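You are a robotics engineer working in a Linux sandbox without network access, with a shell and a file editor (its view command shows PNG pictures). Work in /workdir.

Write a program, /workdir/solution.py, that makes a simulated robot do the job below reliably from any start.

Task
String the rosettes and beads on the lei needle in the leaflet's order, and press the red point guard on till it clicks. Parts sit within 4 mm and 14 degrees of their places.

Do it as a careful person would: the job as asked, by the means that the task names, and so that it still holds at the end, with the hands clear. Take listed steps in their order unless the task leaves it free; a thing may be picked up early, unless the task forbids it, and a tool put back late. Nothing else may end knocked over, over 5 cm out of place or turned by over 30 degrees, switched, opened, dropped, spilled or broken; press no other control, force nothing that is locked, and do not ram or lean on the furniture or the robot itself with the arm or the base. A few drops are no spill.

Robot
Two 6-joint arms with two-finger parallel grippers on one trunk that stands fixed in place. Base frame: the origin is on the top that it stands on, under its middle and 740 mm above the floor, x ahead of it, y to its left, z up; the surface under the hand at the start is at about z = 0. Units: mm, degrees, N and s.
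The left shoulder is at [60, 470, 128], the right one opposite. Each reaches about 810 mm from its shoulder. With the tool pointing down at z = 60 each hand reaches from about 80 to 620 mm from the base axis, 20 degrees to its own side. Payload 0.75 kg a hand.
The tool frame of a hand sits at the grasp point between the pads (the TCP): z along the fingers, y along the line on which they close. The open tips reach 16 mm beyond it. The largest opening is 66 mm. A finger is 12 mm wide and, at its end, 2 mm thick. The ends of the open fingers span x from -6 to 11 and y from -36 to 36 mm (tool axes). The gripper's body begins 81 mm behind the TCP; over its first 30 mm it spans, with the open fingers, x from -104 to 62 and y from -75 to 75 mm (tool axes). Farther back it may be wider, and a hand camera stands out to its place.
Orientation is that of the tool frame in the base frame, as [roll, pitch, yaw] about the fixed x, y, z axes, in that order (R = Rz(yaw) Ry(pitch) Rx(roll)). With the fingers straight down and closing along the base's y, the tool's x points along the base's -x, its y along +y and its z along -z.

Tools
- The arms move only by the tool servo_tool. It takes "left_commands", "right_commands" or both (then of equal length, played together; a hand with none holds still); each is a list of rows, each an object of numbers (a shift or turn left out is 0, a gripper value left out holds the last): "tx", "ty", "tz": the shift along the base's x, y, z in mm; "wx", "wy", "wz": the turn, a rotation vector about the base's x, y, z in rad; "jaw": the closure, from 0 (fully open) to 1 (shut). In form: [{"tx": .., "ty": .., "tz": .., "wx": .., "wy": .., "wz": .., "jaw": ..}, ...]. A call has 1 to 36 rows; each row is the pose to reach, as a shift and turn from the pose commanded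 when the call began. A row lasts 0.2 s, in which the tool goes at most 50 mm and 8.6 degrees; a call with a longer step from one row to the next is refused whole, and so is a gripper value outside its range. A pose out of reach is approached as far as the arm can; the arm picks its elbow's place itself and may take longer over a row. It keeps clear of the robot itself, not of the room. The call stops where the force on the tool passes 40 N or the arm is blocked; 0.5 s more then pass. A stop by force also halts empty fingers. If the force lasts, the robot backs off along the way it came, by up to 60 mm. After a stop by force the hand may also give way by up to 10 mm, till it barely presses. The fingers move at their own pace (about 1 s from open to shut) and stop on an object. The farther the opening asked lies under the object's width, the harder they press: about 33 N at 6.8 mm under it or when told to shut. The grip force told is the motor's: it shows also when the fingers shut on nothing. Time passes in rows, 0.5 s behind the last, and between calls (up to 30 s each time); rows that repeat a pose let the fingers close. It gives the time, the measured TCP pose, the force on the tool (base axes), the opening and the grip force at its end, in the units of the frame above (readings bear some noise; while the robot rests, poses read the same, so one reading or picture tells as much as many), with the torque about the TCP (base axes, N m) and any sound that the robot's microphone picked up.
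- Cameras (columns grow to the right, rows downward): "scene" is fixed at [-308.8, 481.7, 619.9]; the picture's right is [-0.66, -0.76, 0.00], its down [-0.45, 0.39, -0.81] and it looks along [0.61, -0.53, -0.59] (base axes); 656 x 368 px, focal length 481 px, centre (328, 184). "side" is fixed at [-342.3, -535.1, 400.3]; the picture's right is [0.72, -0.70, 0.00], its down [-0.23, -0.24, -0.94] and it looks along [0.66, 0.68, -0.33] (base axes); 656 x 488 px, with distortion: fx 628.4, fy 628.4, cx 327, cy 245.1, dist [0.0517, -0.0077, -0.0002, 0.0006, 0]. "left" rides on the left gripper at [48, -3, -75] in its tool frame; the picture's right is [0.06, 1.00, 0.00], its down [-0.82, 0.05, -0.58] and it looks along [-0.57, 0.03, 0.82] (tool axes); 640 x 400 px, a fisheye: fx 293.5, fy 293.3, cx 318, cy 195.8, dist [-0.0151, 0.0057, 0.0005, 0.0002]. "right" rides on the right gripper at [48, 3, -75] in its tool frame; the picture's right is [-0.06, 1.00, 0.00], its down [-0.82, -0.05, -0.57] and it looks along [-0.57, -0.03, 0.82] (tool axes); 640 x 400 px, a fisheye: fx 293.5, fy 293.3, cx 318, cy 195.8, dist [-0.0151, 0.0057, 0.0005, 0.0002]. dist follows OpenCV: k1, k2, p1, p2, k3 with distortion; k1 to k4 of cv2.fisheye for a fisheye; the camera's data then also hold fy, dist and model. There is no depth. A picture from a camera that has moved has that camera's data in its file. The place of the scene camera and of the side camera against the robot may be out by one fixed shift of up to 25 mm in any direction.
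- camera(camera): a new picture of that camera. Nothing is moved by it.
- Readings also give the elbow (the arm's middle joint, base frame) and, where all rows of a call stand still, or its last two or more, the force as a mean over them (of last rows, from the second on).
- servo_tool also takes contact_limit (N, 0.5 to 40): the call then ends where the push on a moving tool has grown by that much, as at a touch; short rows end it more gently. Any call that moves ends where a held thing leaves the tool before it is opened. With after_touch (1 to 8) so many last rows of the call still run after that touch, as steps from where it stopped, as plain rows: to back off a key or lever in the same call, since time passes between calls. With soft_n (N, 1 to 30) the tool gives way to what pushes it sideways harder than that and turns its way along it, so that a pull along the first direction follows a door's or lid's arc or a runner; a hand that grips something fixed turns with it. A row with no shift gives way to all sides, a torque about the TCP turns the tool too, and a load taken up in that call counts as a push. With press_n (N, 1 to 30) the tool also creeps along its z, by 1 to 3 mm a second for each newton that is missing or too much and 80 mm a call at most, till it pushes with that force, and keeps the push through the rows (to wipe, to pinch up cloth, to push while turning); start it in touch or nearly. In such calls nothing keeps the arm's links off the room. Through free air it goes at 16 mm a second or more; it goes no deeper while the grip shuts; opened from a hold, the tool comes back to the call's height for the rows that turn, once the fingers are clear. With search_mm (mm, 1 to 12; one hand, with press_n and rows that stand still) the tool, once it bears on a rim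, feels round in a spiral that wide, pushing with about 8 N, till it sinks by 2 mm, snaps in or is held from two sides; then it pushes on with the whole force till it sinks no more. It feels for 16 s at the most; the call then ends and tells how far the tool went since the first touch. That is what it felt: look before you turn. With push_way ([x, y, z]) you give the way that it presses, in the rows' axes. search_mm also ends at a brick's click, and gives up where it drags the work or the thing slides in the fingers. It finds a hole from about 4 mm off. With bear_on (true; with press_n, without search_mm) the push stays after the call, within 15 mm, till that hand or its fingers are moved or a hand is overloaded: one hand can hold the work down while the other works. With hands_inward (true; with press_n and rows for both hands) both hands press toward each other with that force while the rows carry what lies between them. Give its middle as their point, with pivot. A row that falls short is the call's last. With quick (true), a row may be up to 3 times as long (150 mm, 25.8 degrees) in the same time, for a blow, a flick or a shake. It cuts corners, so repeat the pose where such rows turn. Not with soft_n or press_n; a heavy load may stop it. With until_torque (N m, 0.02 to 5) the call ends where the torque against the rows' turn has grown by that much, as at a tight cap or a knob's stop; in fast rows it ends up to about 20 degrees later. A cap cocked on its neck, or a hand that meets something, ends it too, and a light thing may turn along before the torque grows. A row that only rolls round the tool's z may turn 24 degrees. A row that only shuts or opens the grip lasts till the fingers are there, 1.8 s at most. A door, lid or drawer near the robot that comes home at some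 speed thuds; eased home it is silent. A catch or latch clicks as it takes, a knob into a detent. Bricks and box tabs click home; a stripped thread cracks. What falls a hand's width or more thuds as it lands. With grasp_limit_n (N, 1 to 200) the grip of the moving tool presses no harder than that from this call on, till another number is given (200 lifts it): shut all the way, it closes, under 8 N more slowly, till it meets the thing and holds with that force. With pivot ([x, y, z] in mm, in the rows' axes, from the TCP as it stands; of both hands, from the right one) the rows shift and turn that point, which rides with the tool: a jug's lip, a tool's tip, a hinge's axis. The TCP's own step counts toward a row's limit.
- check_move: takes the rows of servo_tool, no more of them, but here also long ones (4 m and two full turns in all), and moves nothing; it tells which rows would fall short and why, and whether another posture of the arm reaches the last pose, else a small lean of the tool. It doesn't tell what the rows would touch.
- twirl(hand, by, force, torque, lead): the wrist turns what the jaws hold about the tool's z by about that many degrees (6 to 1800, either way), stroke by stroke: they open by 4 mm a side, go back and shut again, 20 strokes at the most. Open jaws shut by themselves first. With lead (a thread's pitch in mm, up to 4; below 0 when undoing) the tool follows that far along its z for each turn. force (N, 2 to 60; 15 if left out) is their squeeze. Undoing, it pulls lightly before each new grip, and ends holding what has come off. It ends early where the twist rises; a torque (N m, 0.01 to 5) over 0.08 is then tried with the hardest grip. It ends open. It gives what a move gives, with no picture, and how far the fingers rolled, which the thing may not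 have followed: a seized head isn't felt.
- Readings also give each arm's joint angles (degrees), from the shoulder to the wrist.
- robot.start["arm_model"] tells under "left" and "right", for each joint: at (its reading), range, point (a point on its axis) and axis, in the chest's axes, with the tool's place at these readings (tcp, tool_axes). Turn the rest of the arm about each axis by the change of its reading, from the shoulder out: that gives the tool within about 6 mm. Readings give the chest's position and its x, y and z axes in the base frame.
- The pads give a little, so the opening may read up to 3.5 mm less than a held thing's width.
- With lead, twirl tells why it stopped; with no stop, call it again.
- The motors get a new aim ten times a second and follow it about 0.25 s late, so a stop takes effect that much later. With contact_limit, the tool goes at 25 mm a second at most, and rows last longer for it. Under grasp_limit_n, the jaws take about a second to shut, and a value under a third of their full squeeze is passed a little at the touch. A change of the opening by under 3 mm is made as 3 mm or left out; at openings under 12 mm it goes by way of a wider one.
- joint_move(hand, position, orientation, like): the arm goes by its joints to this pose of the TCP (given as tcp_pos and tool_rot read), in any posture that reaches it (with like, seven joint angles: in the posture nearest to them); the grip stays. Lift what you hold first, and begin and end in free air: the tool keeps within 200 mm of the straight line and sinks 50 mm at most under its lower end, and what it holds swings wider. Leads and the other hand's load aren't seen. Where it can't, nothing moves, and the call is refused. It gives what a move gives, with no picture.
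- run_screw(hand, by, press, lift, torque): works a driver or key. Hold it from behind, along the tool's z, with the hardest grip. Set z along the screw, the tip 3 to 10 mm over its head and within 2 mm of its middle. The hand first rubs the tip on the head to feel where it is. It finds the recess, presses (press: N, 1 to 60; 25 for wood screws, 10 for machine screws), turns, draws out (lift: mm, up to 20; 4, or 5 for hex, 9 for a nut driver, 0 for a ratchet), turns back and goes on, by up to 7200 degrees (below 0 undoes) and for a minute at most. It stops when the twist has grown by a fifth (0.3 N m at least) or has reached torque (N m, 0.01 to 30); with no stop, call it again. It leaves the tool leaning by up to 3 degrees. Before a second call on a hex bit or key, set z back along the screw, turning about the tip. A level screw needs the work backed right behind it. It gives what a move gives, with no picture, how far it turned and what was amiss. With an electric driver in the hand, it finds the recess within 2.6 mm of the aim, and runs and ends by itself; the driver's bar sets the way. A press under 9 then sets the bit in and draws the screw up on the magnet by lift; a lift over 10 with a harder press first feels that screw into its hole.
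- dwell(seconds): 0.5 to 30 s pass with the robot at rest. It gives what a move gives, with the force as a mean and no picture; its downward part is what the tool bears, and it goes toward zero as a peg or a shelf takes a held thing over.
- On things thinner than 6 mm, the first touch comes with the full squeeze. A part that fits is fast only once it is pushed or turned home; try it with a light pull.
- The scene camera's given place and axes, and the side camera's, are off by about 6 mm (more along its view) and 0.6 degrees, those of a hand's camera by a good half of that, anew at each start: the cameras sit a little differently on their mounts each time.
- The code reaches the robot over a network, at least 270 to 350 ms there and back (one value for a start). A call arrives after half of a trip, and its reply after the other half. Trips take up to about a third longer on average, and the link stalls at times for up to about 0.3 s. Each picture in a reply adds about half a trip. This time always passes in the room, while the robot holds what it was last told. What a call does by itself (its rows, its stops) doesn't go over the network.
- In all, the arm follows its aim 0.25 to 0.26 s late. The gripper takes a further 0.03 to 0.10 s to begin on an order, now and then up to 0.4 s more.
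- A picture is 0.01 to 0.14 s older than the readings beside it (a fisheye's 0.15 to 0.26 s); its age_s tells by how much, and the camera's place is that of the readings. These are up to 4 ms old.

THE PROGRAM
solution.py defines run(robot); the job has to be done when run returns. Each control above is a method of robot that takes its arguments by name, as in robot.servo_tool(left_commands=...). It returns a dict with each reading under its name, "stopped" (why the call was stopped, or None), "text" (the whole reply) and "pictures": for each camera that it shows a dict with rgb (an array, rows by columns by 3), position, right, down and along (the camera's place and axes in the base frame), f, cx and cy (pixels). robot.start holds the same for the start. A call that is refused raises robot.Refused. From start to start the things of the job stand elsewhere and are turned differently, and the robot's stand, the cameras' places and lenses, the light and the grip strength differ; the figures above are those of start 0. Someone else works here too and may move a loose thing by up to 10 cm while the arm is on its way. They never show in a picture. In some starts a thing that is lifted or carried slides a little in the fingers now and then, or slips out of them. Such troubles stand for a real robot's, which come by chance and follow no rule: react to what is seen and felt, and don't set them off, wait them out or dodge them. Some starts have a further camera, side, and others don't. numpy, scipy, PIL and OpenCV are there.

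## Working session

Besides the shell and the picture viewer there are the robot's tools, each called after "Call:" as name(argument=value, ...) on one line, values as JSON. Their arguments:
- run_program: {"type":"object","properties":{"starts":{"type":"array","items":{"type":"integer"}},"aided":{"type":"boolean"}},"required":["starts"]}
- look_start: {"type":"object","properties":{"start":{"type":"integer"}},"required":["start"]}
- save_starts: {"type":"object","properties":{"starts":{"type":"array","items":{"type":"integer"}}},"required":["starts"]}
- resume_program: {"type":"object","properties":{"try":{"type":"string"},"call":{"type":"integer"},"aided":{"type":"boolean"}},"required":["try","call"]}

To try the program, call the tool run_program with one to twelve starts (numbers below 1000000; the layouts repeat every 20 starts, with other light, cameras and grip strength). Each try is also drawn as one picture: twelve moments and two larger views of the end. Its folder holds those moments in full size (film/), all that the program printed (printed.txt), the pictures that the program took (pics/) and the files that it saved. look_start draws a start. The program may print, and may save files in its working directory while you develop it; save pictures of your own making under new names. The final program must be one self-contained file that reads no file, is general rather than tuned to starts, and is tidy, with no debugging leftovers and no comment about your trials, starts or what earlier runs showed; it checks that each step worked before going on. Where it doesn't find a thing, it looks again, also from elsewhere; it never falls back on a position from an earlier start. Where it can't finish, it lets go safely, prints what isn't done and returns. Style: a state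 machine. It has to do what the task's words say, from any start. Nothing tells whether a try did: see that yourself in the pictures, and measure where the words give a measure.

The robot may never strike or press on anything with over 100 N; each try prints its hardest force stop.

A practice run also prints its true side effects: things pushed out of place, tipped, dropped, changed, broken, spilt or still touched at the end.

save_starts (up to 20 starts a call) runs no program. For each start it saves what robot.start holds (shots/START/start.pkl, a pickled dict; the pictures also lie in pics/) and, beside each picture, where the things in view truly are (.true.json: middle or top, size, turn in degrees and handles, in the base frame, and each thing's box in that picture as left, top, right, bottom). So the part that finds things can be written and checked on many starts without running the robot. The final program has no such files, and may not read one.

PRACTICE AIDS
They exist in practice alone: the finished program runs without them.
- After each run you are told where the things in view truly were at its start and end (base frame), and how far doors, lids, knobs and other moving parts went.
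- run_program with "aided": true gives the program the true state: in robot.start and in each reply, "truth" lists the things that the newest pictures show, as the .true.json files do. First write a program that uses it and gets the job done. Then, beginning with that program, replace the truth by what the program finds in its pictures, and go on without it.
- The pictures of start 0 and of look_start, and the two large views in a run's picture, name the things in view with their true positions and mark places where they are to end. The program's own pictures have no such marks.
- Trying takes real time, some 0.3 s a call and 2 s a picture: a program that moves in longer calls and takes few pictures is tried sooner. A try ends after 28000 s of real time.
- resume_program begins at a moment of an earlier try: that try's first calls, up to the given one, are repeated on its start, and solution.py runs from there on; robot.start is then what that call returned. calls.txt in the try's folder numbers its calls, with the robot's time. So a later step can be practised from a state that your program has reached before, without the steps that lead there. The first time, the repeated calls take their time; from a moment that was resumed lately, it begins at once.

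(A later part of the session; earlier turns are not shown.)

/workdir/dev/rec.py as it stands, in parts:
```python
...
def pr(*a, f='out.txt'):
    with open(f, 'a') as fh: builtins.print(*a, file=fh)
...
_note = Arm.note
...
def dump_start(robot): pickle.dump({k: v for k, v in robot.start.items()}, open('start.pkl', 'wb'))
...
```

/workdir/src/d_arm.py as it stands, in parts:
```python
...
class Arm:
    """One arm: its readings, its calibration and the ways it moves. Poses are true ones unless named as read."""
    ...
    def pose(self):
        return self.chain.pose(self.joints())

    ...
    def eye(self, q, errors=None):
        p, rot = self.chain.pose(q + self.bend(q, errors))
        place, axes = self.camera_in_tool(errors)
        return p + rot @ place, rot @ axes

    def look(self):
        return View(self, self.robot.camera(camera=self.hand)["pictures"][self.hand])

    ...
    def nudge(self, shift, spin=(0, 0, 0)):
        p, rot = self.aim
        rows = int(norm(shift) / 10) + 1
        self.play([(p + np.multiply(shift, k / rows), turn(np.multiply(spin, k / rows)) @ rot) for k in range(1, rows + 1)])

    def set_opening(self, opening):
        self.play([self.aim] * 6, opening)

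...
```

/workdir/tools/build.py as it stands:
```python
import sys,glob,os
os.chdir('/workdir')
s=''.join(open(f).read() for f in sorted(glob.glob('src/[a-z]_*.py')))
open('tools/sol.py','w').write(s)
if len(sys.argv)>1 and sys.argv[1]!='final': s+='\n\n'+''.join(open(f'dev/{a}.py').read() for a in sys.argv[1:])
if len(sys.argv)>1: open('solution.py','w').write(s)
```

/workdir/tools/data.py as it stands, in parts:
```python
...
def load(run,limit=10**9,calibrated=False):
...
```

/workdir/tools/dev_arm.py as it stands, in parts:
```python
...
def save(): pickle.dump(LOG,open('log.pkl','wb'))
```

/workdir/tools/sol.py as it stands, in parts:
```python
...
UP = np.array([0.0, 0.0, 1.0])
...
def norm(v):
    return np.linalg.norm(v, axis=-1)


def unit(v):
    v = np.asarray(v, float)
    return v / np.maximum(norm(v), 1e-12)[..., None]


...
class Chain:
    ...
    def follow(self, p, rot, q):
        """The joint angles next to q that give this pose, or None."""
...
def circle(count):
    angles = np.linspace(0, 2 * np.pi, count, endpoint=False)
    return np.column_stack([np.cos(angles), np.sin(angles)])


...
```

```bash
            raise Trouble("the needle stand is not in sight")
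        self.loose = [thing for thing in things if thing.kind is not STAND]
        self.board, self.pins = lay_board(self.stand.place[:2], [t.place[:2] for t in self.loose if t.kind.form == "rosette"])
        return self.sight_needle

    def sight_needle(self):
        """Find, while the needle is still bare, where its point lies for each arm."""
        for arm in self.arms[::-1]:
            if arm not in self.stations:
                self.stations[arm] = self.set_up_station(arm)
        self.setbacks = 0
        return self.choose

    def choose(self):
        """Decide which part comes next, and how to take it."""
        if self.strung == len(LEAFLET_ORDER):
            return self.press
        things = [thing for thing in self.loose if thing.kind is self.wanted()]
        if not things:
            return self.search
        self.grasp = self.best_grasp(things, ways_to_string) or self.best_grasp(things, ways_to_shift)
        if self.grasp is None:
            self.loose = [thing for thing in self.loose if thing not in things]
            raise Trouble(f"no hand can get at the {self.wanted().name}")
        return self.inspect

    def search(self):
        """Look for the wanted part all over the table."""
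        found = []
        for arm in sorted(self.arms, key=lambda arm: arm is not self.arm):
            for view in self.look_over(arm):
                found += sightings(view, KINDS[:-1])
                self.take_note(found)
                if any(thing.kind is self.wanted() for thing in self.loose):
                    return self.choose
        raise Trouble(f"the {self.wanted().name} is not in sight")

    def inspect(self):
        """Measure the part from two sides, and see that the grasp still suits it."""
        grasp, thing = self.grasp, self.grasp.thing
        self.failed.append(grasp)
        views = self.look_round(grasp.arm, grasp.tcp(), grasp.heading, grasp.lean, WIDEST)
        found = [s for view in views for s in sightings(view, KINDS[:-1])]
        guesses = [s.place() for s in found[::-1] if s.kind is thing.kind and norm(s.place() - thing.place) < 20]
        seen = None
        for place in [thing.place] + guesses:
            seen = seen or measure(views, Thing(thing.kind, place))
        if seen is None:
            self.loose.remove(thing)
            self.take_note(found)
            raise Trouble(f"the {thing.kind.name} is no longer where it was")
        thing.place, thing.axis = seen.place, seen.axis
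        self.take_note(found)
        for heading, lean, upright in (ways_to_string if grasp.upright else ways_to_shift)(thing):
            if upright == grasp.upright and abs(wrapped(heading - grasp.heading)) < 10 and abs(lean - grasp.lean) < 10:
                self.grasp = Grasp(grasp.arm, thing, heading, lean, upright)
                if self.rate(self.grasp) is not None:
                    return self.take
        if len(self.failed) > 3 * MOST_SETBACKS:
            raise Trouble(f"the {thing.kind.name} looks different each time")
        return self.choose

    def take(self):
        """Go down round the part, grip it and lift it."""
        grasp, arm, thing = self.grasp, self.grasp.arm, self.grasp.thing
        self.go(arm, grasp.tcp() + 34 * UP, grasp.rot(), grasp.opening())
        seen = measure([arm.look()], thing, 0.5, 1.0)
        if seen is None or norm(seen.place - thing.place) > 4:
            raise Trouble(f"the {thing.kind.name} has moved")
        short = arm.lower(grasp.point(), seen.place, grasp.rot(), seen.place[2] + 8, 1.2)
        if short > 2.5:
            raise Trouble(f"the fingers met something beside the {thing.kind.name}")
        arm.set_opening(ROSETTE_GRIP if thing.kind.form == "rosette" else 0)
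        if not arm.holds() or not -6 < arm.width - 2 * thing.kind.radius < 2:
            raise Trouble(f"the {thing.kind.name} is not properly between the fingers")
        p, rot = arm.pose()
        self.held = Thing(thing.kind, (seen.place - p) @ rot * [1, 0, 1], seen.axis @ rot)
        self.loose.remove(thing)
        arm.lift(25)
        return self.carry if grasp.upright else self.lay_down

    def lay_down(self):
        """Lay the part down on a free spot, turned so that it can be taken for the needle."""
        self.set_down(lambda thing: self.best_grasp([thing], ways_to_string))
        return self.choose

    def carry(self):
        """Bring the part beside the needle, and see whether the stand is still in its place."""
        self.watch_stand(self.grasp.arm)
        return self.thread

    def thread(self):
        """Lower the part over the needle's point; if it is held up there, lift it and try a little aside."""
        arm, kind, station = self.grasp.arm, self.held.kind, self.stations[self.grasp.arm]
        tip, depth = station.tips[self.grasp.upright], 9.0 if kind is GUARD else kind.half + 8
        self.go(arm, *self.held_over(tip + HOVER * UP), None)
        for _ in range(3):
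            self.check_hold()
            rot = self.held_over(tip)[1]
            entry = self.held.place - kind.half * rot[2]
            aside = np.r_[RETRY_SHIFTS[self.misses % len(RETRY_SHIFTS)], 0]
            short = arm.lower(entry, tip + aside - depth * UP, rot, tip[2] + 3, 0.6)
            if short < (4.5 if kind is GUARD else 3) and self.check_hold() < 1.5:
                station.tips[self.grasp.upright] = tip + 0.7 * aside
                return self.release
            self.misses += 1
            arm.lift(depth - short + 25)
        raise Trouble(f"the {kind.name} does not go over the needle's point")

    def release(self):
        """Let the part slide down, and see that it sits on the needle."""
        arm, kind = self.grasp.arm, self.held.kind
        arm.nudge(UP * max(arm.lag() - 3, 0) / 2)
        self.held = None
        arm.set_opening(self.grasp.opening())
        arm.lift(30)
        view = self.watch_stand(arm)
        if self.on_needle(view) is None:
            before = sum(thing.kind is kind for thing in self.loose)
            self.take_note([s for arm in self.arms for view in self.look_over(arm) for s in sightings(view, [kind])])
            if sum(thing.kind is kind for thing in self.loose) > max(before, LEAFLET_ORDER[self.strung + 1:].count(kind)):
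                raise Trouble(f"the {kind.name} fell beside the needle")
        print(f"The {kind.name} is on the needle.")
        self.strung, self.setbacks, self.misses, self.failed = self.strung + 1, 0, 0, []
        return self.choose

    def press(self):
        """Press the guard home with the shut fingers."""
        if any(arm.clicks for arm in self.arms):
            return self.finish
        guard = Thing(GUARD, self.tip() + 2 * UP, UP)
        above, ways = guard.place + (GUARD.half + FINGER_END) * UP, []
        for arm in self.arms:
            room = self.room(arm, arm_aside=True)
            ways += [(worth - 2 * abs(lean), arm, heading, lean) for heading in HEADINGS[::2] for lean in (0, -9, 9, -18, 18)
                     if (worth := merit(room, above + 8 * UP, attitude(heading, lean), 0, 30)) is not None]
        if not ways:
            raise Trouble("no hand can get above the point guard")
        _, arm, heading, lean = sorted(ways, key=lambda way: -way[0])[self.setbacks % len(ways)]
        seen = measure(self.look_round(arm, above - 15 * UP, heading, lean, 0), guard, 3.0, 2.0)
        if seen is None:
            raise Trouble("the point guard does not show on the needle")
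        top, rot = seen.place + GUARD.half * UP, attitude(heading, lean)
        end = np.array([-GUARD.radius * np.sin(np.radians(lean)) / 2, 0, FINGER_END])
        self.go(arm, top - rot @ end + 30 * UP, rot, 0)
        arm.lower(end, top - 14 * UP, rot, top[2] + 3, 0.5, MOST_PUSH)
        arm.lift(25)
        if not arm.clicks:
            raise Trouble("the point guard has not clicked")
        return self.finish

    def finish(self):
        for arm in self.arms:
            self.rest(arm)
        print("The lei is strung and the point guard has clicked on.")

    def recover(self):
        """Get the hand clear after a setback, and go on from what it holds."""
        arm = self.arm
        if self.held is not None and not arm.holds():
            print(f"The {self.held.kind.name} has slipped out of the fingers.")
            self.held = None
        if arm is not None:
            if self.held is None and arm.width < 2 * STAND.radius and arm.holds():
                arm.set_opening(min(arm.width + 14, WIDEST))
            if arm.pose()[0][2] < NEEDLE_TIP + HOVER:
                arm.lift(30)
        if self.held is not None:
            return self.carry if self.grasp.upright else self.lay_down
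        if self.stand is None:
            return self.survey
        return self.choose if len(self.stations) == len(self.arms) else self.sight_needle

    def give_up(self):
        """Put down what the hand holds, clear the hands, and tell what is left undone."""
        steps = [self.recover, lambda: self.held and self.set_down(lambda thing: True)]
        for step in steps + [lambda arm=arm: self.rest(arm) for arm in self.arms]:
            try:
                step()
            except Trouble as trouble:
                print(f"While clearing the hands: {trouble}.")
        left = [kind.name for kind in LEAFLET_ORDER[self.strung:]]
        print("Not done: " + (f"stringing {', '.join(left)}; " if left else "") + "pressing the point guard home.")

    # ---- what is where

    def wanted(self):
        return LEAFLET_ORDER[self.strung]

    def tip(self):
        return np.r_[self.stand.place[:2], NEEDLE_TIP]

    def stack_top(self):
        return COLLAR_TOP + sum(2 * kind.half for kind in LEAFLET_ORDER[:self.strung] if kind is not GUARD)

    def room(self, arm, thing=None, arm_aside=False):
        """What the arm has to keep clear of; on its way to a thing, that thing and its support do not count."""
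        posts, solids = [UNSEEN_STAND], [self.easel]
        if self.stand is not None:
            foot, guarded = self.stand.place[:2], self.strung == len(LEAFLET_ORDER)
            posts = [(*foot, 7 if guarded else 3, NEEDLE_TIP + 13 * guarded), (*foot, BLUE.radius if self.strung else 10, self.stack_top())]
            posts += [other.post() for other in self.loose if other is not thing]
            posts += [pin for pin in self.pins if thing is None or norm(pin[:2] - thing.place[:2]) > 8]
            if thing is None or norm(thing.place[:2] - foot) > STAND.radius:
                posts.append((*foot, STAND.radius, DISC_TOP))
            if thing is not None and outside(self.board[:4], thing.place) > 0:
                solids.append(self.board)
        other = self.arms[1 - self.arms.index(arm)]
        return Room(arm, None if arm_aside else other, posts, solids)

    def confirmed(self, found):
        """The groups of sightings that show a thing lying about, not one on the leaflet or on the needle."""
        def lies_about(sighting):
            eye, place = sighting.view.eye()[0], sighting.place()
            ray = np.linspace(place, eye, 60)
            if outside(self.easel[:3], place) == 0:
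                return False
            return not self.strung or not np.any((norm(ray[:, :2] - self.stand.place[:2]) < 16) & (ray[:, 2] < self.stack_top()) & (ray[:, 2] > COLLAR_TOP))

        return [group for group in grouped([s for s in found if lies_about(s)], 14) if len(group) >= 2]

    def take_note(self, found):
        """Add the things that the sightings show in new places."""
        for group in self.confirmed(found):
            thing = Thing(group[0].kind, located(group))
            if not any(other.kind is thing.kind and norm(other.place - thing.place) < 16 for other in self.loose):
                self.loose.append(thing)

    def rate(self, grasp):
        """The merit of a grasp, or None if it will not do."""
        station = self.stations[grasp.arm]
        if grasp.upright and (station is None or grasp.upright not in station.tips):
            return None
        worth = merit(self.room(grasp.arm, grasp.thing, arm_aside=True), grasp.tcp(), grasp.rot(), grasp.opening())
        if worth is None:
            return None
        if grasp.upright and grasp.thing.kind.form == "rosette":
            worth += 10 * ((grasp.heading - station.heading) % 90 == 0) + 4 * (grasp.heading == station.heading)
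        for tried in self.failed:
            if norm(tried.thing.place - grasp.thing.place) < 16:
                worth -= 3 + 15 * (tried.arm is grasp.arm and abs(wrapped(tried.heading - grasp.heading)) < 20)
        return worth + 2 * (grasp.arm is self.arm)

    def best_grasp(self, things, ways):
        grasps = [Grasp(arm, thing, *way) for thing in things for arm in self.arms for way in ways(thing)]
        rated = [(worth, grasp) for grasp in grasps if (worth := self.rate(grasp)) is not None]
        return max(rated, key=lambda pair: pair[0])[1] if rated else None

    # ---- moving and looking

    def reach(self, arm, p, rot, opening):
        """Move the hand to a pose, the other one standing aside; False if there is no clear way."""
        if arm is not self.arm and self.arm is not None:
            self.rest(self.arm)
        self.arm = arm
        q = arm.chain.solve(p, rot)
        load = 0 if self.held is None else self.held.kind.radius - 6
        legs = None if q is None else self.room(arm).route(q, max(arm.width, opening or 0), load)
        if legs is not None:
            arm.travel(legs, opening)
        return legs is not None

    def go(self, arm, p, rot, opening):
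        if not self.reach(arm, p, rot, opening):
            raise Trouble(f"the {arm.hand} hand has no clear way to {np.round(p)}")

    def rest(self, arm):
        place = REST * [1, arm.side, 1]
        if norm(arm.pose()[0] - place) > 40:
            self.arm = arm
            self.go(arm, place, attitude(180, 0), None)

    def look_over(self, arm):
        """Views of the table from above; after setbacks they are taken from other places."""
        shift = min(12 * self.setbacks, 50) * flat(137 * self.setbacks)
        for x, y, z, heading, lean, opening in OVERVIEW:
            if self.reach(arm, [x, y * arm.side, z] + shift, attitude(heading * arm.side, lean), opening):
                yield arm.look()

    def look_round(self, arm, p, heading, lean, opening):
        """Two views from above a pose, some way apart."""
        views = []
        for back, side in ((42, 32), (42, -32), (60, 0), (0, 25), (0, -25), (20, 0), (-25, 0)):
            if self.reach(arm, p - back * flat(heading) + side * flat(heading + 90) + HOVER * UP, attitude(heading, lean), opening):
                views.append(arm.look())
            if len(views) == 2:
                return views
        raise Trouble(f"the {arm.hand} hand has no room to look round {np.round(p)}")

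    def set_up_station(self, arm):
        """Choose the arm's heading at the needle and sight the point from all round; None if it is out of reach."""
        room, options = self.room(arm, arm_aside=True), []
        for heading in HEADINGS:
            worths = {lean: merit(room, self.tip() + 8 * UP, attitude(heading, lean), 50) for lean in (STANDING_LEAN, LYING_LEAN)}
            for side in (-1, 1) * (worths[STANDING_LEAN] is not None):
                lookout = -60 * flat(heading) + side * 120 * flat(heading + 90) + HOVER * UP
                worth = merit(room, self.tip() + lookout, attitude(heading, STANDING_LEAN), WIDEST, 15)
                leans = [lean for lean in worths if worths[lean] is not None]
                if worth is not None:
                    options.append((worth / 2 + sum(worths[lean] + 100 for lean in leans), heading, lookout, leans))
        if not options:
            return None
        _, heading, lookout, leans = sorted(options, key=lambda option: -option[0])[self.setbacks % len(options)]
        station = Station(heading, lookout, self.stand, {})
        self.go(arm, self.tip() + lookout, attitude(heading, STANDING_LEAN), WIDEST)
        station.stand = seek(arm.look(), self.stand, lattice(105, 15))
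        if station.stand is None:
            raise Trouble("the needle stand does not show")
        self.stand = station.stand
        for lean in leans:
            rot, lines = attitude(heading, lean), []
            over = self.tip() + HOVER * UP - rot @ arm.camera_in_tool()[0] * [1, 1, 0]
            for angle in (225, 135, 45, 315, 180, 270, 90):
                if len(lines) < 4 and self.reach(arm, over + 27 * flat(heading + angle), rot, WIDEST):
                    view = arm.look()
                    stand = measure([view], self.stand, 1.0, 0.1)
                    lines += [line] if stand and (line := needle_line(view, stand)) else []
            if len(lines) >= 3:
                normals, offsets = map(np.array, zip(*lines))
                point = np.linalg.lstsq(normals, offsets, rcond=None)[0]
                if np.abs(normals @ point - offsets).max() < 0.8:
                    station.tips[lean] = np.r_[point, NEEDLE_TIP]
        if len(station.tips) < len(leans) and self.setbacks < 4:
            raise Trouble("the needle's point does not show clearly")
        return station

    def watch_stand(self, arm):
        """Look at the stand from the arm's lookout and follow it if it has moved; gives that view."""
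        station = self.stations[arm]
        for _ in range(3):
            self.go(arm, np.r_[station.stand.place[:2], NEEDLE_TIP] + station.lookout, attitude(station.heading, STANDING_LEAN), None)
            view = arm.look()
            seen = seek(view, station.stand, lattice(105, 15), 0.2)
            if seen is None:
                raise Trouble("the needle stand does not show")
            shift = (seen.place - station.stand.place) * [1, 1, 0]
            if norm(shift) > 1.0:
                station.tips = {lean: tip + shift for lean, tip in station.tips.items()}
                self.stand = station.stand = replace(station.stand, place=station.stand.place + shift)
            if norm(shift) < 10:
                break
        return view

    def on_needle(self, view):
        """The wanted part, if the view shows it on top of the others."""
        kind = self.wanted()
        height = NEEDLE_TIP + 2 if kind is GUARD else self.stack_top() + kind.half
        expected = Thing(kind, np.r_[self.stations[view.arm].tips[STANDING_LEAN][:2], height], UP)
        seen = seek(view, expected, [UP * rise for rise in (-6, -3, 3, 6)], 2.0, 3.0)
        return seen if seen and norm(seen.place - expected.place) < 8 else None

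    def held_over(self, place):
        """The pose at which the hand holds its part upright, with its middle at this place."""
        rot = attitude(self.stations[self.grasp.arm].heading, self.grasp.upright)
        axis = rot @ self.held.axis
        if self.held.kind.form == "bead":
            axis *= np.sign(axis[2])
        if angle_between(axis, UP) > 4:
            rot = swing(axis, UP) @ rot
        return place - rot @ self.held.place, rot

    def check_hold(self):
        """Measure how the part sits between the fingers; gives how far it has shifted there since it was last seen."""
        arm, before = self.grasp.arm, self.held
        view = arm.look()
        p, rot = arm.pose()
        expected = Thing(before.kind, p + rot @ before.place, rot @ before.axis)
        seen = seek(view, expected, lattice(9, 7), 0.7, 8.0)
        if not arm.holds() or seen is None:
            raise Trouble(f"the {before.kind.name} does not show between the fingers")
        self.held = Thing(before.kind, (seen.place - p) @ rot, seen.axis @ rot)
        return norm(seen.place - expected.place) + np.radians(angle_between(seen.axis, expected.axis)) * 3

    def set_down(self, suits):
        """Put the held part down on the nearest free spot of the board where it suits."""
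        grasp, arm, kind = self.grasp, self.grasp.arm, self.held.kind
        height = BOARD_TOP + (kind.half if grasp.thing.stands() else kind.radius)
        room = self.room(arm)
        spots = [spot for spot in self.stand.place * [1, 1, 0] + height * UP + lattice(320, 19)
                 if (self.board[:4, :3] @ spot - self.board[:4, 3]).max() < -25 and norm(spot - self.stand.place) > 120
                 and (norm(room.posts[:, :2] - spot[:2]) - room.posts[:, 2]).min() > kind.radius + 20]
        for spot in sorted(spots, key=lambda spot: norm(spot - arm.pose()[0]))[:30]:
            for heading in sorted(HEADINGS[::2], key=lambda heading: abs(wrapped(heading - grasp.heading))):
                rot = attitude(heading, grasp.lean)
                p, thing = spot - rot @ self.held.place, Thing(kind, spot, rot @ self.held.axis)
                if (merit(room, p, rot, grasp.opening()) or 0) > 20 and suits(thing) and self.reach(arm, p + HOVER * UP, rot, None):
                    arm.lower(self.held.place, spot - 1.5 * UP, rot, height + 5, 2.0)
                    self.held = None
                    self.loose.append(thing)
                    arm.set_opening(grasp.opening())
                    return arm.lift(30)
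        raise Trouble(f"there is no free spot for the {kind.name}")


def run(robot):
    Job(robot).run()
E
python3 - <<'E'
s=open('/workdir/src/c_room.py').read()
old=s[s.index("        centres, radii = arm_balls(other"):s.index("        self.posts =")]
new='''        bases = [(0, 0, 50, 110)] + [(arm.chain.shoulder[0], side * arm.chain.shoulder[1], *size)
                                     for side in (-1, 1) for size in ((112, 25), (70, 160))]
        self.arm, self.solids, self.balls = arm, solids, np.array(trunk, float)
        if other is not None:
            centres, radii = arm_balls(other.chain, other.joints(), other.width)
            self.balls = np.vstack([trunk, np.c_[centres, radii + 10]])
'''
open('/workdir/src/c_room.py','w').write(s.replace(old,new))
E
cat > dev/rec.py <<'E'
import pickle, os, sys, time, traceback, builtins
np.set_printoptions(suppress=True, linewidth=220, precision=2)
_OUT = []; NOTE = ['']; CALLS = [0]; JOB = [None]; TRUTH = [None]
def pr(*a, f='out.txt'):
    with open(f, 'a') as fh: builtins.print(*a, file=fh)
def print(*a): pr('>>>', *a); builtins.print(*a)
NV = [0]
def _look(self):
    CALLS[0] += 1
    rep = self.robot.camera(camera=self.hand); pic = rep['pictures'][self.hand]
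    v = View(self, pic); v.truth = TRUTH[0] = rep.get('truth'); v.index = NV[0]; NV[0] += 1
    f = sys._getframe(1); tag = f.f_code.co_name + '<' + f.f_back.f_code.co_name
    r = dict(hand=self.hand, q=self.q.copy(), width=self.width, truth=v.truth, errors=self.errors.copy(), white=self.white, tag=tag, note=NOTE[0], call=CALLS[0])
    r['pic'] = dict(pic); r['pic']['rgb'] = cv2.imencode('.png', np.asarray(pic['rgb']))[1]
    with open('views.pkl', 'ab') as fh: pickle.dump(r, fh)
    return v
Arm.look = _look
_note = Arm.note
def note(self, reply):
    _note(self, reply)
    if reply is self.robot.start: return
    CALLS[0] += 1
    if reply.get('heard') or reply.get('stopped'): pr('    call', CALLS[0], 'heard', reply.get('heard'), 'stopped', reply.get('stopped'), 'w', self.width, 'F', self.force, 'at', self.pose()[0])
    if TRACE: TRACE[-1].append(np.r_[self.pose()[0] + self.pose()[1] @ TRACE[0][0] - TRACE[0][1], self.force[2], self.chain.pose(self.q)[0]])
Arm.note = note
TRACE = []
_lower = Arm.lower
def lower(self, point, goal, rot, gate, tolerance, push=None):
    p, R = self.pose(); TRACE[:] = [(point, goal), [np.r_[p + R @ point - goal, self.force[2], 0, 0, 0]]]; c0 = CALLS[0]; out = None; lag0 = self.lag()
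    try:
        out = _lower(self, point, goal, rot, gate, tolerance, push); return out
    finally:
        T = np.array(TRACE[1]); TRACE.clear(); g = gate - goal[2]; ent = T[(T[:, 2] < g + 0.3) & (T[:, 2] > g - 6)]
        pr('    lower calls %d-%d short %s start %s lag %.0f>%.0f entry %.2f after %.2f end %s Fz %.1f rot %.1f' % (c0, CALLS[0], out if out is None else round(out, 1), T[0, :3].round(0), lag0, self.lag(), norm(ent[:, :2]).max() if len(ent) else -1,
           norm(T[T[:, 2] < g, :2]).max() if (T[:, 2] < g).any() else -1, T[-1, :3].round(1), T[-1, 3], np.degrees(norm(turn_vector(rot @ self.pose()[1].T)))))
        pr(NOTE[0], c0, self.hand, 'gate', g, '\n', T[:, :4].T.round(1), f='trace.txt')
Arm.lower = lower
_measure = measure
def measure(views, thing, *a):
    measure.info = None; m = _measure(views, thing, *a); i = measure.info
    with open('meas.pkl', 'ab') as fh: pickle.dump(([v.index for v in views], thing.kind.name, thing.place, thing.axis, a, sys._getframe(1).f_code.co_name + '<' + sys._getframe(2).f_code.co_name, m and (m.place, m.axis, m.scale), i and i[:3]), fh)
    s = '    %s v%s %s: ' % (sys._getframe(2 if sys._getframe(1).f_code.co_name == 'seek' else 1).f_code.co_name, [v.index for v in views], thing.kind.name)
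    if m is None: s += 'NONE %s' % (i and ('%.2f' % i[0], i[1]),)
    else:
        s += 'd%s tilt %.0f fit %.2f n%s m%s s%.2f' % ((m.place - thing.place).round(1), angle_between(m.axis, UP), i[0], i[1], [int(x) for x in i[2]], m.scale)
        T = [t for t in views[-1].truth or [] if thing.kind.name in t['name']]
        if T:
            t = min(T, key=lambda t: norm(np.array(t['centre']) - m.place)); c = np.array(t['centre'], float)
            s += ' | err %s true %s tilt %s' % ((m.place - c)[:2 if thing.kind is STAND else 3].round(1), c, t['tilt'])
    if not (thing.kind is STAND and m and 'set_up' in s): pr(s)
    return m
def _state(name):
    f = getattr(Job, name)
    def g(self):
        JOB[0] = self; NOTE[0] = (name, self.strung); c = CALLS[0]; gr = self.grasp
        if name in ('choose', 'survey', 'search', 'recover', 'press'):
            with open('job.pkl', 'ab') as fh: pickle.dump((c, name, snapshot(self)), fh)
        if name not in ('take', 'carry', 'release'): pr('[%d] %s %d' % (c, name, self.strung), '%s %s h%.0f l%.0f u%s %s' % (gr.thing.kind.name, gr.arm.hand, gr.heading, gr.lean, gr.upright, gr.thing.place.round()) if name == 'inspect' else '')
        try: return f(self)
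        except Trouble: raise
        except Exception: pr(traceback.format_exc()); raise
        finally:
            if name == 'survey': pr('    things', [(t.kind.name[:9], *map(int, t.place)) for t in self.loose], self.stand and self.stand.place)
            if name == 'sight_needle': pr('    stations', [s and (s.heading, s.stand.place, s.tips) for s in self.stations.values()])
            if name == 'take': pr('    width %.1f squeeze %.1f held' % (gr.arm.width, gr.arm.squeeze), self.held and self.held.place, 'wanted', gr.point())
    g.__name__ = name; setattr(Job, name, g)
for _n in 'survey sight_needle choose search inspect take lay_down carry thread release press finish recover give_up'.split(): _state(_n)
def snapshot(j):
    T = lambda t: t and (t.kind.name, t.place, t.axis)
    return dict(arms=[(a.errors, a.white, a.aim, a.mount, a.clicks) for a in j.arms], arm=j.arm and j.arm.hand, easel=j.easel, board=j.board, pins=j.pins, stand=T(j.stand), loose=[T(t) for t in j.loose], strung=j.strung,
                stations={a.hand: s and (s.heading, s.lookout, T(s.stand), dict(s.tips)) for a, s in j.stations.items()})
def restore(j, d):
    K = {k.name: k for k in KINDS}; T = lambda t: t and Thing(K[t[0]], t[1], t[2]); A = {a.hand: a for a in j.arms}
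    for a, (e, w, aim, mount, c) in zip(j.arms, d['arms']): a.errors, a.white, a.aim, a.mount, a.clicks = e, w, aim, mount, c
    j.arm = A.get(d['arm']); j.easel, j.board, j.pins, j.stand, j.loose, j.strung = d['easel'], d['board'], d['pins'], T(d['stand']), [T(t) for t in d['loose']], d['strung']
    j.stations = {A[h]: s and Station(s[0], s[1], T(s[2]), s[3]) for h, s in d['stations'].items()}
def dump_start(robot): pickle.dump({k: v for k, v in robot.start.items()}, open('start.pkl', 'wb'))
def run(robot):
    dump_start(robot); t = time.time(); Job(robot).run(); pr('real time %.0f cpu %.0f' % (time.time() - t, time.process_time()))
E
python3 tools/build.py rec && python3 -m pyflakes tools/sol.py 2>/dev/null; python3 -c "import ast;ast.parse(open('solution.py').read())"; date
```

```text
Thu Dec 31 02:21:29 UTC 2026
```

Call:
run_program(starts=[0], aided=true)

```text
start 0: the program ran to its end; ended at 510 s after 328 calls; force stops 0; side effects: none; picture: runs/018_start0/film.png
truly, at the start (base frame, mm): large black bead middle [265.0, -276.0, 20.0], turned 78.0 degrees; blue rosette middle [180.0, 335.0, 21.0], turned -90.0 degrees; purple bead middle [137.0, -42.0, 16.0], turned 47.0 degrees; pink rosette middle [180.0, 175.0, 21.0], turned -90.0 degrees; green bead middle [181.0, -295.0, 7.0], turned 61.0 degrees; white rosette middle [180.0, 255.0, 21.0], turned -90.0 degrees; large black bead middle [312.0, -226.0, 20.0], turned -68.0 degrees; pink rosette middle [270.0, 255.0, 21.0], turned -90.0 degrees; purple bead middle [386.0, 50.0, 7.0], turned 171.0 degrees; white rosette middle [270.0, 335.0, 21.0], turned -90.0 degrees; green bead middle [313.0, 82.0, 16.0], turned -11.0 degrees; blue rosette middle [270.0, 175.0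, 21.0], turned -90.0 degrees; point guard middle [319.0, 134.0, 16.0], turned 54.0 degrees; lei needle board middle [245.0, 50.0, 12.0], turned -90.0 degrees; needle stand middle [210.0, 50.0, 103.0], turned -90.0 degrees; lei leaflet middle [532.0, 117.0, 133.0], turned -90.0 degrees
truly, at the end (base frame, mm): large black bead middle [210.0, 50.0, 46.0], turned 5.0 degrees; blue rosette middle [180.0, 335.0, 21.0], turned -117.0 degrees; purple bead middle [137.0, -42.0, 16.0], turned 47.0 degrees; pink rosette middle [180.0, 175.0, 21.0], turned -90.0 degrees; green bead middle [181.0, -295.0, 7.0], turned 61.0 degrees; white rosette middle [180.0, 255.0, 21.0], turned -90.0 degrees; large black bead middle [312.0, -226.0, 20.0], turned -68.0 degrees; pink rosette middle [270.0, 255.0, 21.0], turned -90.0 degrees; purple bead middle [386.0, 50.0, 7.0], turned 171.0 degrees; white rosette middle [270.0, 335.0, 21.0], turned -90.0 degrees; green bead middle [313.0, 82.0, 16.0], turned -11.0 degrees; blue rosette middle [270.0, 179.0, 25.0], turned -123.0 degrees; point guard middle [318.0, 135.0, 16.0], turned 140.0 degrees; teal t-shirt middle [465.0, -506.0, 28.0], its own corners (two of the hem, then the upper outer ends) [[402.0, -488.0, 2.0], [431.0, -575.0, 2.0], [461.0, -602.0, 1.0], [421.0, -424.0, 1.0]], the middle of its top edge [565.0, -527.0, 2.0], 20% lying open; folded teal t-shirt middle [90.0, -675.0, 31.0], turned -89.0 degrees; folded teal t-shirt middle [100.0, -671.0, 10.0], turned -91.0 degrees
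The black bead is on the needle.
Setback: the left arm did not get through its move (stopped in row 5 (left hand): the held thing left the tool; the commanded pose is now the measured one).
Setback: the left arm did not get through its move (stopped in row 6 (left hand): the held thing left the tool; the commanded pose is now the measured one).
Setback: the left arm did not get through its move (stopped in row 5 (left hand): the held thing left the tool; the commanded pose is now the measured one).
Setback: the left arm did not get through its move (stopped in row 6 (left hand): the held thing left the tool; the commanded pose is now the measured one).
Setback: the blue rosette is not properly between the fingers.
Setback: the left arm did not get through its move (stopped in row 4 (left hand): the held thing left the tool; the commanded pose is now the measured one).
Setback: the left arm did not get through its move (out of reach).
Setback: the left arm did not get through its move (stopped in row 4 (left hand): the held thing left the tool; the commanded pose is now the measured one).
Setback: the blue rosette is not properly between the fingers.
Setback: the left arm did not get through its move (stopped in row 4 (left hand): the held thing left the tool; the commanded pose is now the measured one).
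Setback: the blue rosette is not properly between the fingers.
Setback: the left arm did not get through its move (stopped in row 3 (left hand): the held thing left the tool; the commanded pose is now the measured one).
Setback: the blue rosette is not properly between the fingers.
While clearing the hands: the left arm did not get through its move (stopped in row 3 (left hand): the held thing left the tool; the commanded pose is now the measured one).
Not done: stringing blue rosette, purple bead, pink rosette, green bead, white rosette, black bead, pink rosette, purple bead, white rosette, green bead, blue rosette, point guard; pressing the point guard home.
```

```bash
cd /workdir; head -48 runs/018_start0/out.txt | cut -c1-260; head -16 runs/018_start0/trace.txt | cut -c1-220; tail -1 runs/018_start0/out.txt
```

```text
[0] survey 0 
    things [('purple be', 137, -40, 17), ('blue rose', 268, 177, 22), ('purple be', 385, 53, 9), ('point gua', 317, 136, 18), ('pink rose', 178, 177, 19), ('pink rose', 268, 257, 21), ('black bea', 266, -273, 19), ('blue rose', 177, 336, 22), ('white ros', 179
[35] sight_needle 0 
    stations [(np.float64(105.0), array([209.79,  51.57,  22.  ]), {30.0: array([209.27,  50.  , 197.  ]), 58.0: array([209.64,  50.59, 197.  ])}), (np.float64(-30.0), array([210.18,  52.16,  21.57]), {30.0: array([206.65,  53.24, 197.  ]), 58.0: array([207.63
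[73] choose 0 
[73] inspect 0 black bead right h-180 l30 u30.0 [ 267. -273.   19.]
    inspect v[34, 35] black bead: d[ 1.5 -0.5  1.5] tilt 1 fit 0.18 n[60, 60] m[1, 1] s1.00 | err [3.2 2.5 0.6] true [ 265. -276.   20.] tilt 0
    take v[36] black bead: d[ 0.2  0.  -0. ] tilt 2 fit 0.16 n[60] m[1] s1.00 | err [3.4 2.6 0.6] true [ 265. -276.   20.] tilt 0
    lower calls 80-91 short 0.5 start [-2. -2. 35.] lag 1>7 entry 1.43 after 2.63 end [2.5 0.9 0.5] Fz 0.7 rot 0.4
    width 25.2 squeeze 33.2 held [ 1.9  -0.   12.02] wanted [ 0.    0.   10.53]
    watch_stand v[37] needle stand: d[ 0.1 -0.1  0. ] tilt 0 fit 0.06 n[55] m[0] s1.00 | err [-0.1  1.5] true [210.  50. 103.] tilt 0
[95] thread 0 
    check_hold v[38] black bead: d[ 0.2 -0.2  0.6] tilt 4 fit 0.24 n[42] m[1] s1.01 | err [-0.8 -0.3  2.1] true [207.  49. 239.] tilt 3
    lower calls 97-121 short 1.8 start [-3. -2. 52.] lag -4>-1 entry 0.52 after 0.88 end [0.8 0.4 1.8] Fz 1.5 rot 1.1
    check_hold v[39] black bead: d[-0.   0.1  0.4] tilt 2 fit 0.21 n[42] m[1] s1.01 | err [-0.1 -0.5  2.2] true [210.  51. 189.] tilt 1
    call 124 heard thud stopped None w 42.2 F [0.6 0.2 0.7] at [210.76  42.45 198.86]
    watch_stand v[40] needle stand: d[-0.2 -0.4 -0.2] tilt 0 fit 0.04 n[44] m[0] s1.00 | err [-0.4  1.1] true [210.  50. 103.] tilt 0
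    on_needle v[40] black bead: d[0.7 1.7 0.2] tilt 3 fit 0.03 n[60] m[1] s0.99 | err [0.  1.7 0.2] true [210.  50.  46.] tilt 0
>>> The black bead is on the needle.
[127] choose 1 
[127] inspect 1 blue rosette left h-30 l30 u30.0 [269. 178.  23.]
    inspect v[41, 42] blue rosette: d[-0.6  0.3  1.3] tilt 1 fit 0.40 n[54, 54] m[1, 1] s1.01 | err [-1.9  3.1  2.9] true [270. 175.  21.] tilt 0
    take v[43] blue rosette: d[-0.  -0.3  0.1] tilt 1 fit 0.10 n[48] m[1] s1.00 | err [-1.9  2.9  3. ] true [270. 175.  21.] tilt 0
    lower calls 135-146 short 0.2 start [-3.  8. 35.] lag 1>6 entry 2.68 after 3.61 end [3.  2.  0.2] Fz 0.9 rot 0.7
    call 147 heard None stopped stopped in row 5 (left hand): the held thing left the tool; the commanded pose is now the measured one w 44.2 F [ 1.3 -2.2  0.3] at [264.5  179.97  35.74]
    width 44.2 squeeze 1.4 held None wanted [-2.    0.   12.84]
>>> Setback: the left arm did not get through its move (stopped in row 5 (left hand): the held thing left the tool; the commanded pose is now the measured one).
[147] recover 1 
[148] choose 1 
[148] inspect 1 blue rosette left h60 l30 u30.0 [178. 337.  22.]
    inspect v[44, 45] blue rosette: d[ 0.1 -1.  -0.4] tilt 1 fit 0.42 n[55, 55] m[1, 1] s1.01 | err [-2.4  0.5  0.9] true [180. 335.  21.] tilt 0
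    take v[46] blue rosette: d[ 0.1 -0.5  0.1] tilt 0 fit 0.11 n[48] m[1] s1.01 | err [-2.2  0.1  1. ] true [180. 335.  21.] tilt 0
    lower calls 154-165 short 0.4 start [ 1. -2. 39.] lag 4>5 entry 0.56 after 0.66 end [-0.3 -0.6  0.4] Fz 1.0 rot 0.3
    call 166 heard None stopped stopped in row 6 (left hand): the held thing left the tool; the commanded pose is now the measured one w 44.1 F [ 0.5 -0.8  1. ] at [175.32 331.33  33.74]
    width 44.1 squeeze 0.8 held None wanted [-2.    0.   12.84]
>>> Setback: the left arm did not get through its move (stopped in row 6 (left hand): the held thing left the tool; the commanded pose is now the measured one).
[166] recover 1 
[167] choose 1 
[167] inspect 1 blue rosette left h-120 l30 u30.0 [268. 178.  24.]
    inspect v[47, 48] blue rosette: d[ 1.7  0.1 -0.3] tilt 1 fit 0.34 n[55, 55] m[1, 1] s1.01 | err [-0.2  3.3  2.6] true [270. 175.  21.] tilt 0
    take v[49] blue rosette: d[ 0.1 -0.   0.1] tilt 1 fit 0.18 n[48] m[1] s1.00 | err [-0.1  3.2  2.7] true [270. 175.  21.] tilt 0
    lower calls 174-188 short 0.0 start [-2.  5. 29.] lag -5>-1 entry 1.81 after 3.02 end [ 1.3 -0.3 -1.3] Fz 0.8 rot 0.7
    call 189 heard None stopped stopped in row 5 (left hand): the held thing left the tool; the commanded pose is now the measured one w 44.1 F [ 1.7 -0.7  1.8] at [272.06 181.29  34.45]
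    width 44.1 squeeze 0.8 held None wanted [-2.    0.   12.84]
>>> Setback: the left arm did not get through its move (stopped in row 5 (left hand): the held thing left the tool; the commanded pose is now the measured one).
[189] recover 1 
[190] choose 1 
[190] inspect 1 blue rosette left h150 l30 u30.0 [178. 336.  22.]
('take', 0) 80 right gate 8.0 
 [[-2.   0.8  1.5 -1.7 -1.2 -1.6 -1.  -1.1  0.6  0.7  1.6  2.5]
 [-2.1 -0.7  0.   1.   1.   0.5 -0.1 -0.9  0.3  0.2  0.9  0.9]
 [35.4 33.1 25.  18.1 12.6 10.8  7.8  6.5  3.6  2.4  1.6  0.5]
 [-0.3  0.5  1.2  1.1  0.9  0.7  0.2  0.8 -0.2  0.1  0.3  0.7]]
('thread', 0) 97 right gate 22.0 
 [[-3.   1.5  0.7  0.5  0.5  0.5  0.6  0.5 -0.2 -0.3 -0.2  0.  -0.5 -0.3 -0.5 -0.5 -0.1 -0.1 -0.1  0.1  0.3  0.2  0.3  0.3  0.8]
 [-1.8  3.7  1.3 -0.1 -0.7 -0.4 -0.6 -0.6 -0.3  0.2  1.1  1.  -0.3 -0.1  0.1 -0.   0.4 -0.3 -0.5 -0.3 -0.1 -0.6 -0.1 -0.6  0.4]
 [52.1 45.2 31.1 26.6 25.  25.2 23.3 23.4 23.5 23.9 24.1 22.6 19.7 19.3 17.4 17.3 16.9 13.4 10.8  9.8  9.3  5.3  4.8  1.7  1.8]
 [-1.7  0.5  1.9  1.3  1.2  0.1  1.3  1.   0.  -0.1  0.3  0.4  0.7  0.9  1.8  1.   1.1  0.8  2.   1.2  1.8 -0.1  1.7  0.9  1.5]]
('take', 1) 135 left gate 8.0 
 [[-3.   1.9  1.5  0.6  0.4 -0.4 -0.8 -1.  -0.9  2.   2.1  3. ]
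 [ 7.6 -1.5 -0.4 -0.6 -0.7 -0.7 -0.3 -0.7 -1.4  1.6  1.7  2. ]
 [34.7 31.7 23.6 17.3 13.6 11.2  9.2  6.8  6.2  4.3  2.7  0.2]
 [-0.1  0.8  1.6  1.3  0.4  1.8  0.8  1.1  0.9  0.5  1.7  0.9]]
('take', 1) 154 left gate 8.0 
real time 665 cpu 25
```

```bash
cd /workdir && python3 - <<'E'
import pickle,numpy as np,cv2
ims=[]
L=[]
for r in ('009','010','011'):
    l=[x for x in pickle.load(open(f'runs/{r}_start0/log.pkl','rb')) if x['tag']=='go' and x['h']=='left']; L+=[(a,b) for a,b in zip(l,l[1:])]
for j in range(6):
    im=np.full((420,420,3),255,np.uint8); cv2.line(im,(0,210),(420,210),(200,200,200)); cv2.line(im,(210,0),(210,420),(200,200,200))
    for k in range(-3,4): cv2.line(im,(0,210-k*100),(8,210-k*100),0); cv2.line(im,(210+k*100,412),(210+k*100,420),0)
    for a,b in L:
        dq=np.degrees(b['q'][j]-a['q'][j]); e=np.degrees(b['aim'][j]-b['q'][j])
        z=abs(np.degrees(b['q'][1]))
        cv2.circle(im,(int(210+np.clip(dq,-2,2)*100),int(210-np.clip(e,-2,2)*100)),1,(200,0,0),-1)
    cv2.putText(im,'joint %d: x=dq y=aim-q (1deg/tick)'%j,(10,15),0,.5,0); ims.append(im)
cv2.imwrite('view/a.png',np.vstack([np.hstack(ims[:3]),np.hstack(ims[3:])]))
E
```

```text
(no output)
```

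View /workdir/view/a.png

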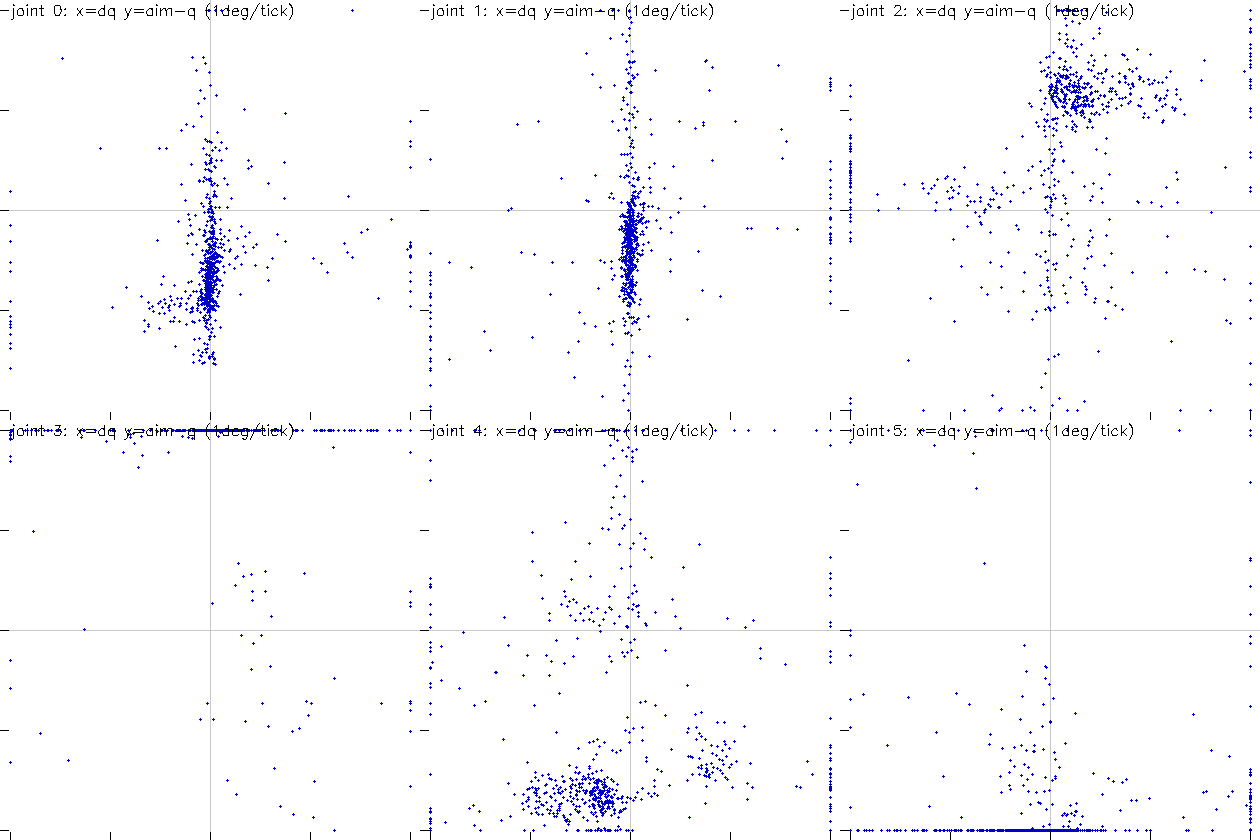

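```bash
cd /workdir && sed -n '163,168p' runs/018_start0/calls.txt | cut -c1-200; cat > dev/exp1.py <<'E'
def run(robot):
    dump_start(robot)
    st = pickle.load(open('/workdir/runs/018_start0/start.pkl', 'rb')); now = robot.start
    class R0: start = st
    arm = Arm(R0, 'left'); arm.robot = robot; _note(arm, now); arm.aim = arm.chain.pose(arm.q)
    def show(t):
        v = arm.look(); T = min((t for t in v.truth if 'blue' in t['name']), key=lambda t: norm(np.array(t['centre']) - arm.pose()[0]))
        pr(t, 'w', arm.width, 'sq', arm.squeeze, T['centre'], T['yaw'], T['tilt'], T['size'])
    show('open')
    for w in (52, 48, 45, 42, 39, 36):
        try: arm.set_opening(w)
        except Trouble as e: pr(e)
        show(w)
    arm.set_opening(60); show(60)
    arm.nudge([0, 0, 60]); arm.nudge([0, 0, -15])
    out = unit((arm.pose()[0] - arm.chain.shoulder) * [1, 1, 0]); W = np.array([out, np.cross(UP, out), UP]); log = []
    def step(d):
        arm.nudge(np.array(d) @ W); log.append(np.r_[W @ arm.aim[0], W @ arm.chain.pose(arm.q)[0], np.degrees(arm.chain.follow(*arm.aim, arm.q)), np.degrees(arm.q)])
    for ax, s, n in ((1, .7, 14), (1, -.7, 16), (1, 0, 3), (0, .7, 14), (0, -.7, 16), (0, 0, 3), (2, -1.5, 14)):
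        for i in range(n): step(np.eye(3)[ax] * s)
    np.save('steps.npy', log)
E
python3 tools/build.py rec exp1
```

```text
163 276.7 s servo_tool
164 277.7 s servo_tool
165 278.7 s servo_tool
166 281.1 s servo_tool
167 282.7 s servo_tool
168 291.2 s servo_tool
```

Call:
resume_program(try="runs/018_start0", call=165, aided=true)

```text
start 0: the program ran to its end; ended at 378 s after 97 calls; force stops 0; side effects: none; picture: runs/019_start0/film.png
truly, at the start (base frame, mm): large black bead middle [265.0, -276.0, 20.0], turned 78.0 degrees; blue rosette middle [180.0, 335.0, 21.0], turned -90.0 degrees; purple bead middle [137.0, -42.0, 16.0], turned 47.0 degrees; pink rosette middle [180.0, 175.0, 21.0], turned -90.0 degrees; green bead middle [181.0, -295.0, 7.0], turned 61.0 degrees; white rosette middle [180.0, 255.0, 21.0], turned -90.0 degrees; large black bead middle [312.0, -226.0, 20.0], turned -68.0 degrees; pink rosette middle [270.0, 255.0, 21.0], turned -90.0 degrees; purple bead middle [386.0, 50.0, 7.0], turned 171.0 degrees; white rosette middle [270.0, 335.0, 21.0], turned -90.0 degrees; green bead middle [313.0, 82.0, 16.0], turned -11.0 degrees; blue rosette middle [270.0, 175.0, 21.0], turned -90.0 degrees; point guard middle [319.0, 134.0, 16.0], turned 54.0 degrees; lei needle board middle [245.0, 50.0, 12.0], turned -90.0 degrees; needle stand middle [210.0, 50.0, 103.0], turned -90.0 degrees; lei leaflet middle [532.0, 117.0, 133.0], turned -90.0 degrees
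truly, at the end (base frame, mm): large black bead middle [210.0, 50.0, 46.0], turned 5.0 degrees; blue rosette middle [180.0, 335.0, 21.0], turned -91.0 degrees; purple bead middle [137.0, -42.0, 16.0], turned 47.0 degrees; pink rosette middle [180.0, 175.0, 21.0], turned -90.0 degrees; green bead middle [181.0, -295.0, 7.0], turned 61.0 degrees; white rosette middle [180.0, 255.0, 21.0], turned -90.0 degrees; large black bead middle [312.0, -226.0, 20.0], turned -68.0 degrees; pink rosette middle [270.0, 255.0, 21.0], turned -90.0 degrees; purple bead middle [386.0, 50.0, 7.0], turned 171.0 degrees; white rosette middle [270.0, 335.0, 21.0], turned -90.0 degrees; green bead middle [313.0, 82.0, 16.0], turned -11.0 degrees; blue rosette middle [270.0, 175.0, 21.0], turned -93.0 degrees; point guard middle [318.0, 135.0, 16.0], turned 140.0 degrees; needle stand middle [210.0, 50.0, 103.0], turned -90.0 degrees; lei needle board middle [245.0, 50.0, 12.0], turned -90.0 degrees; teal t-shirt middle [465.0, -506.0, 28.0], its own corners (two of the hem, then the upper outer ends) [[402.0, -488.0, 2.0], [431.0, -575.0, 2.0], [461.0, -602.0, 1.0], [421.0, -424.0, 1.0]], the middle of its top edge [565.0, -527.0, 2.0], 20% lying open
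```

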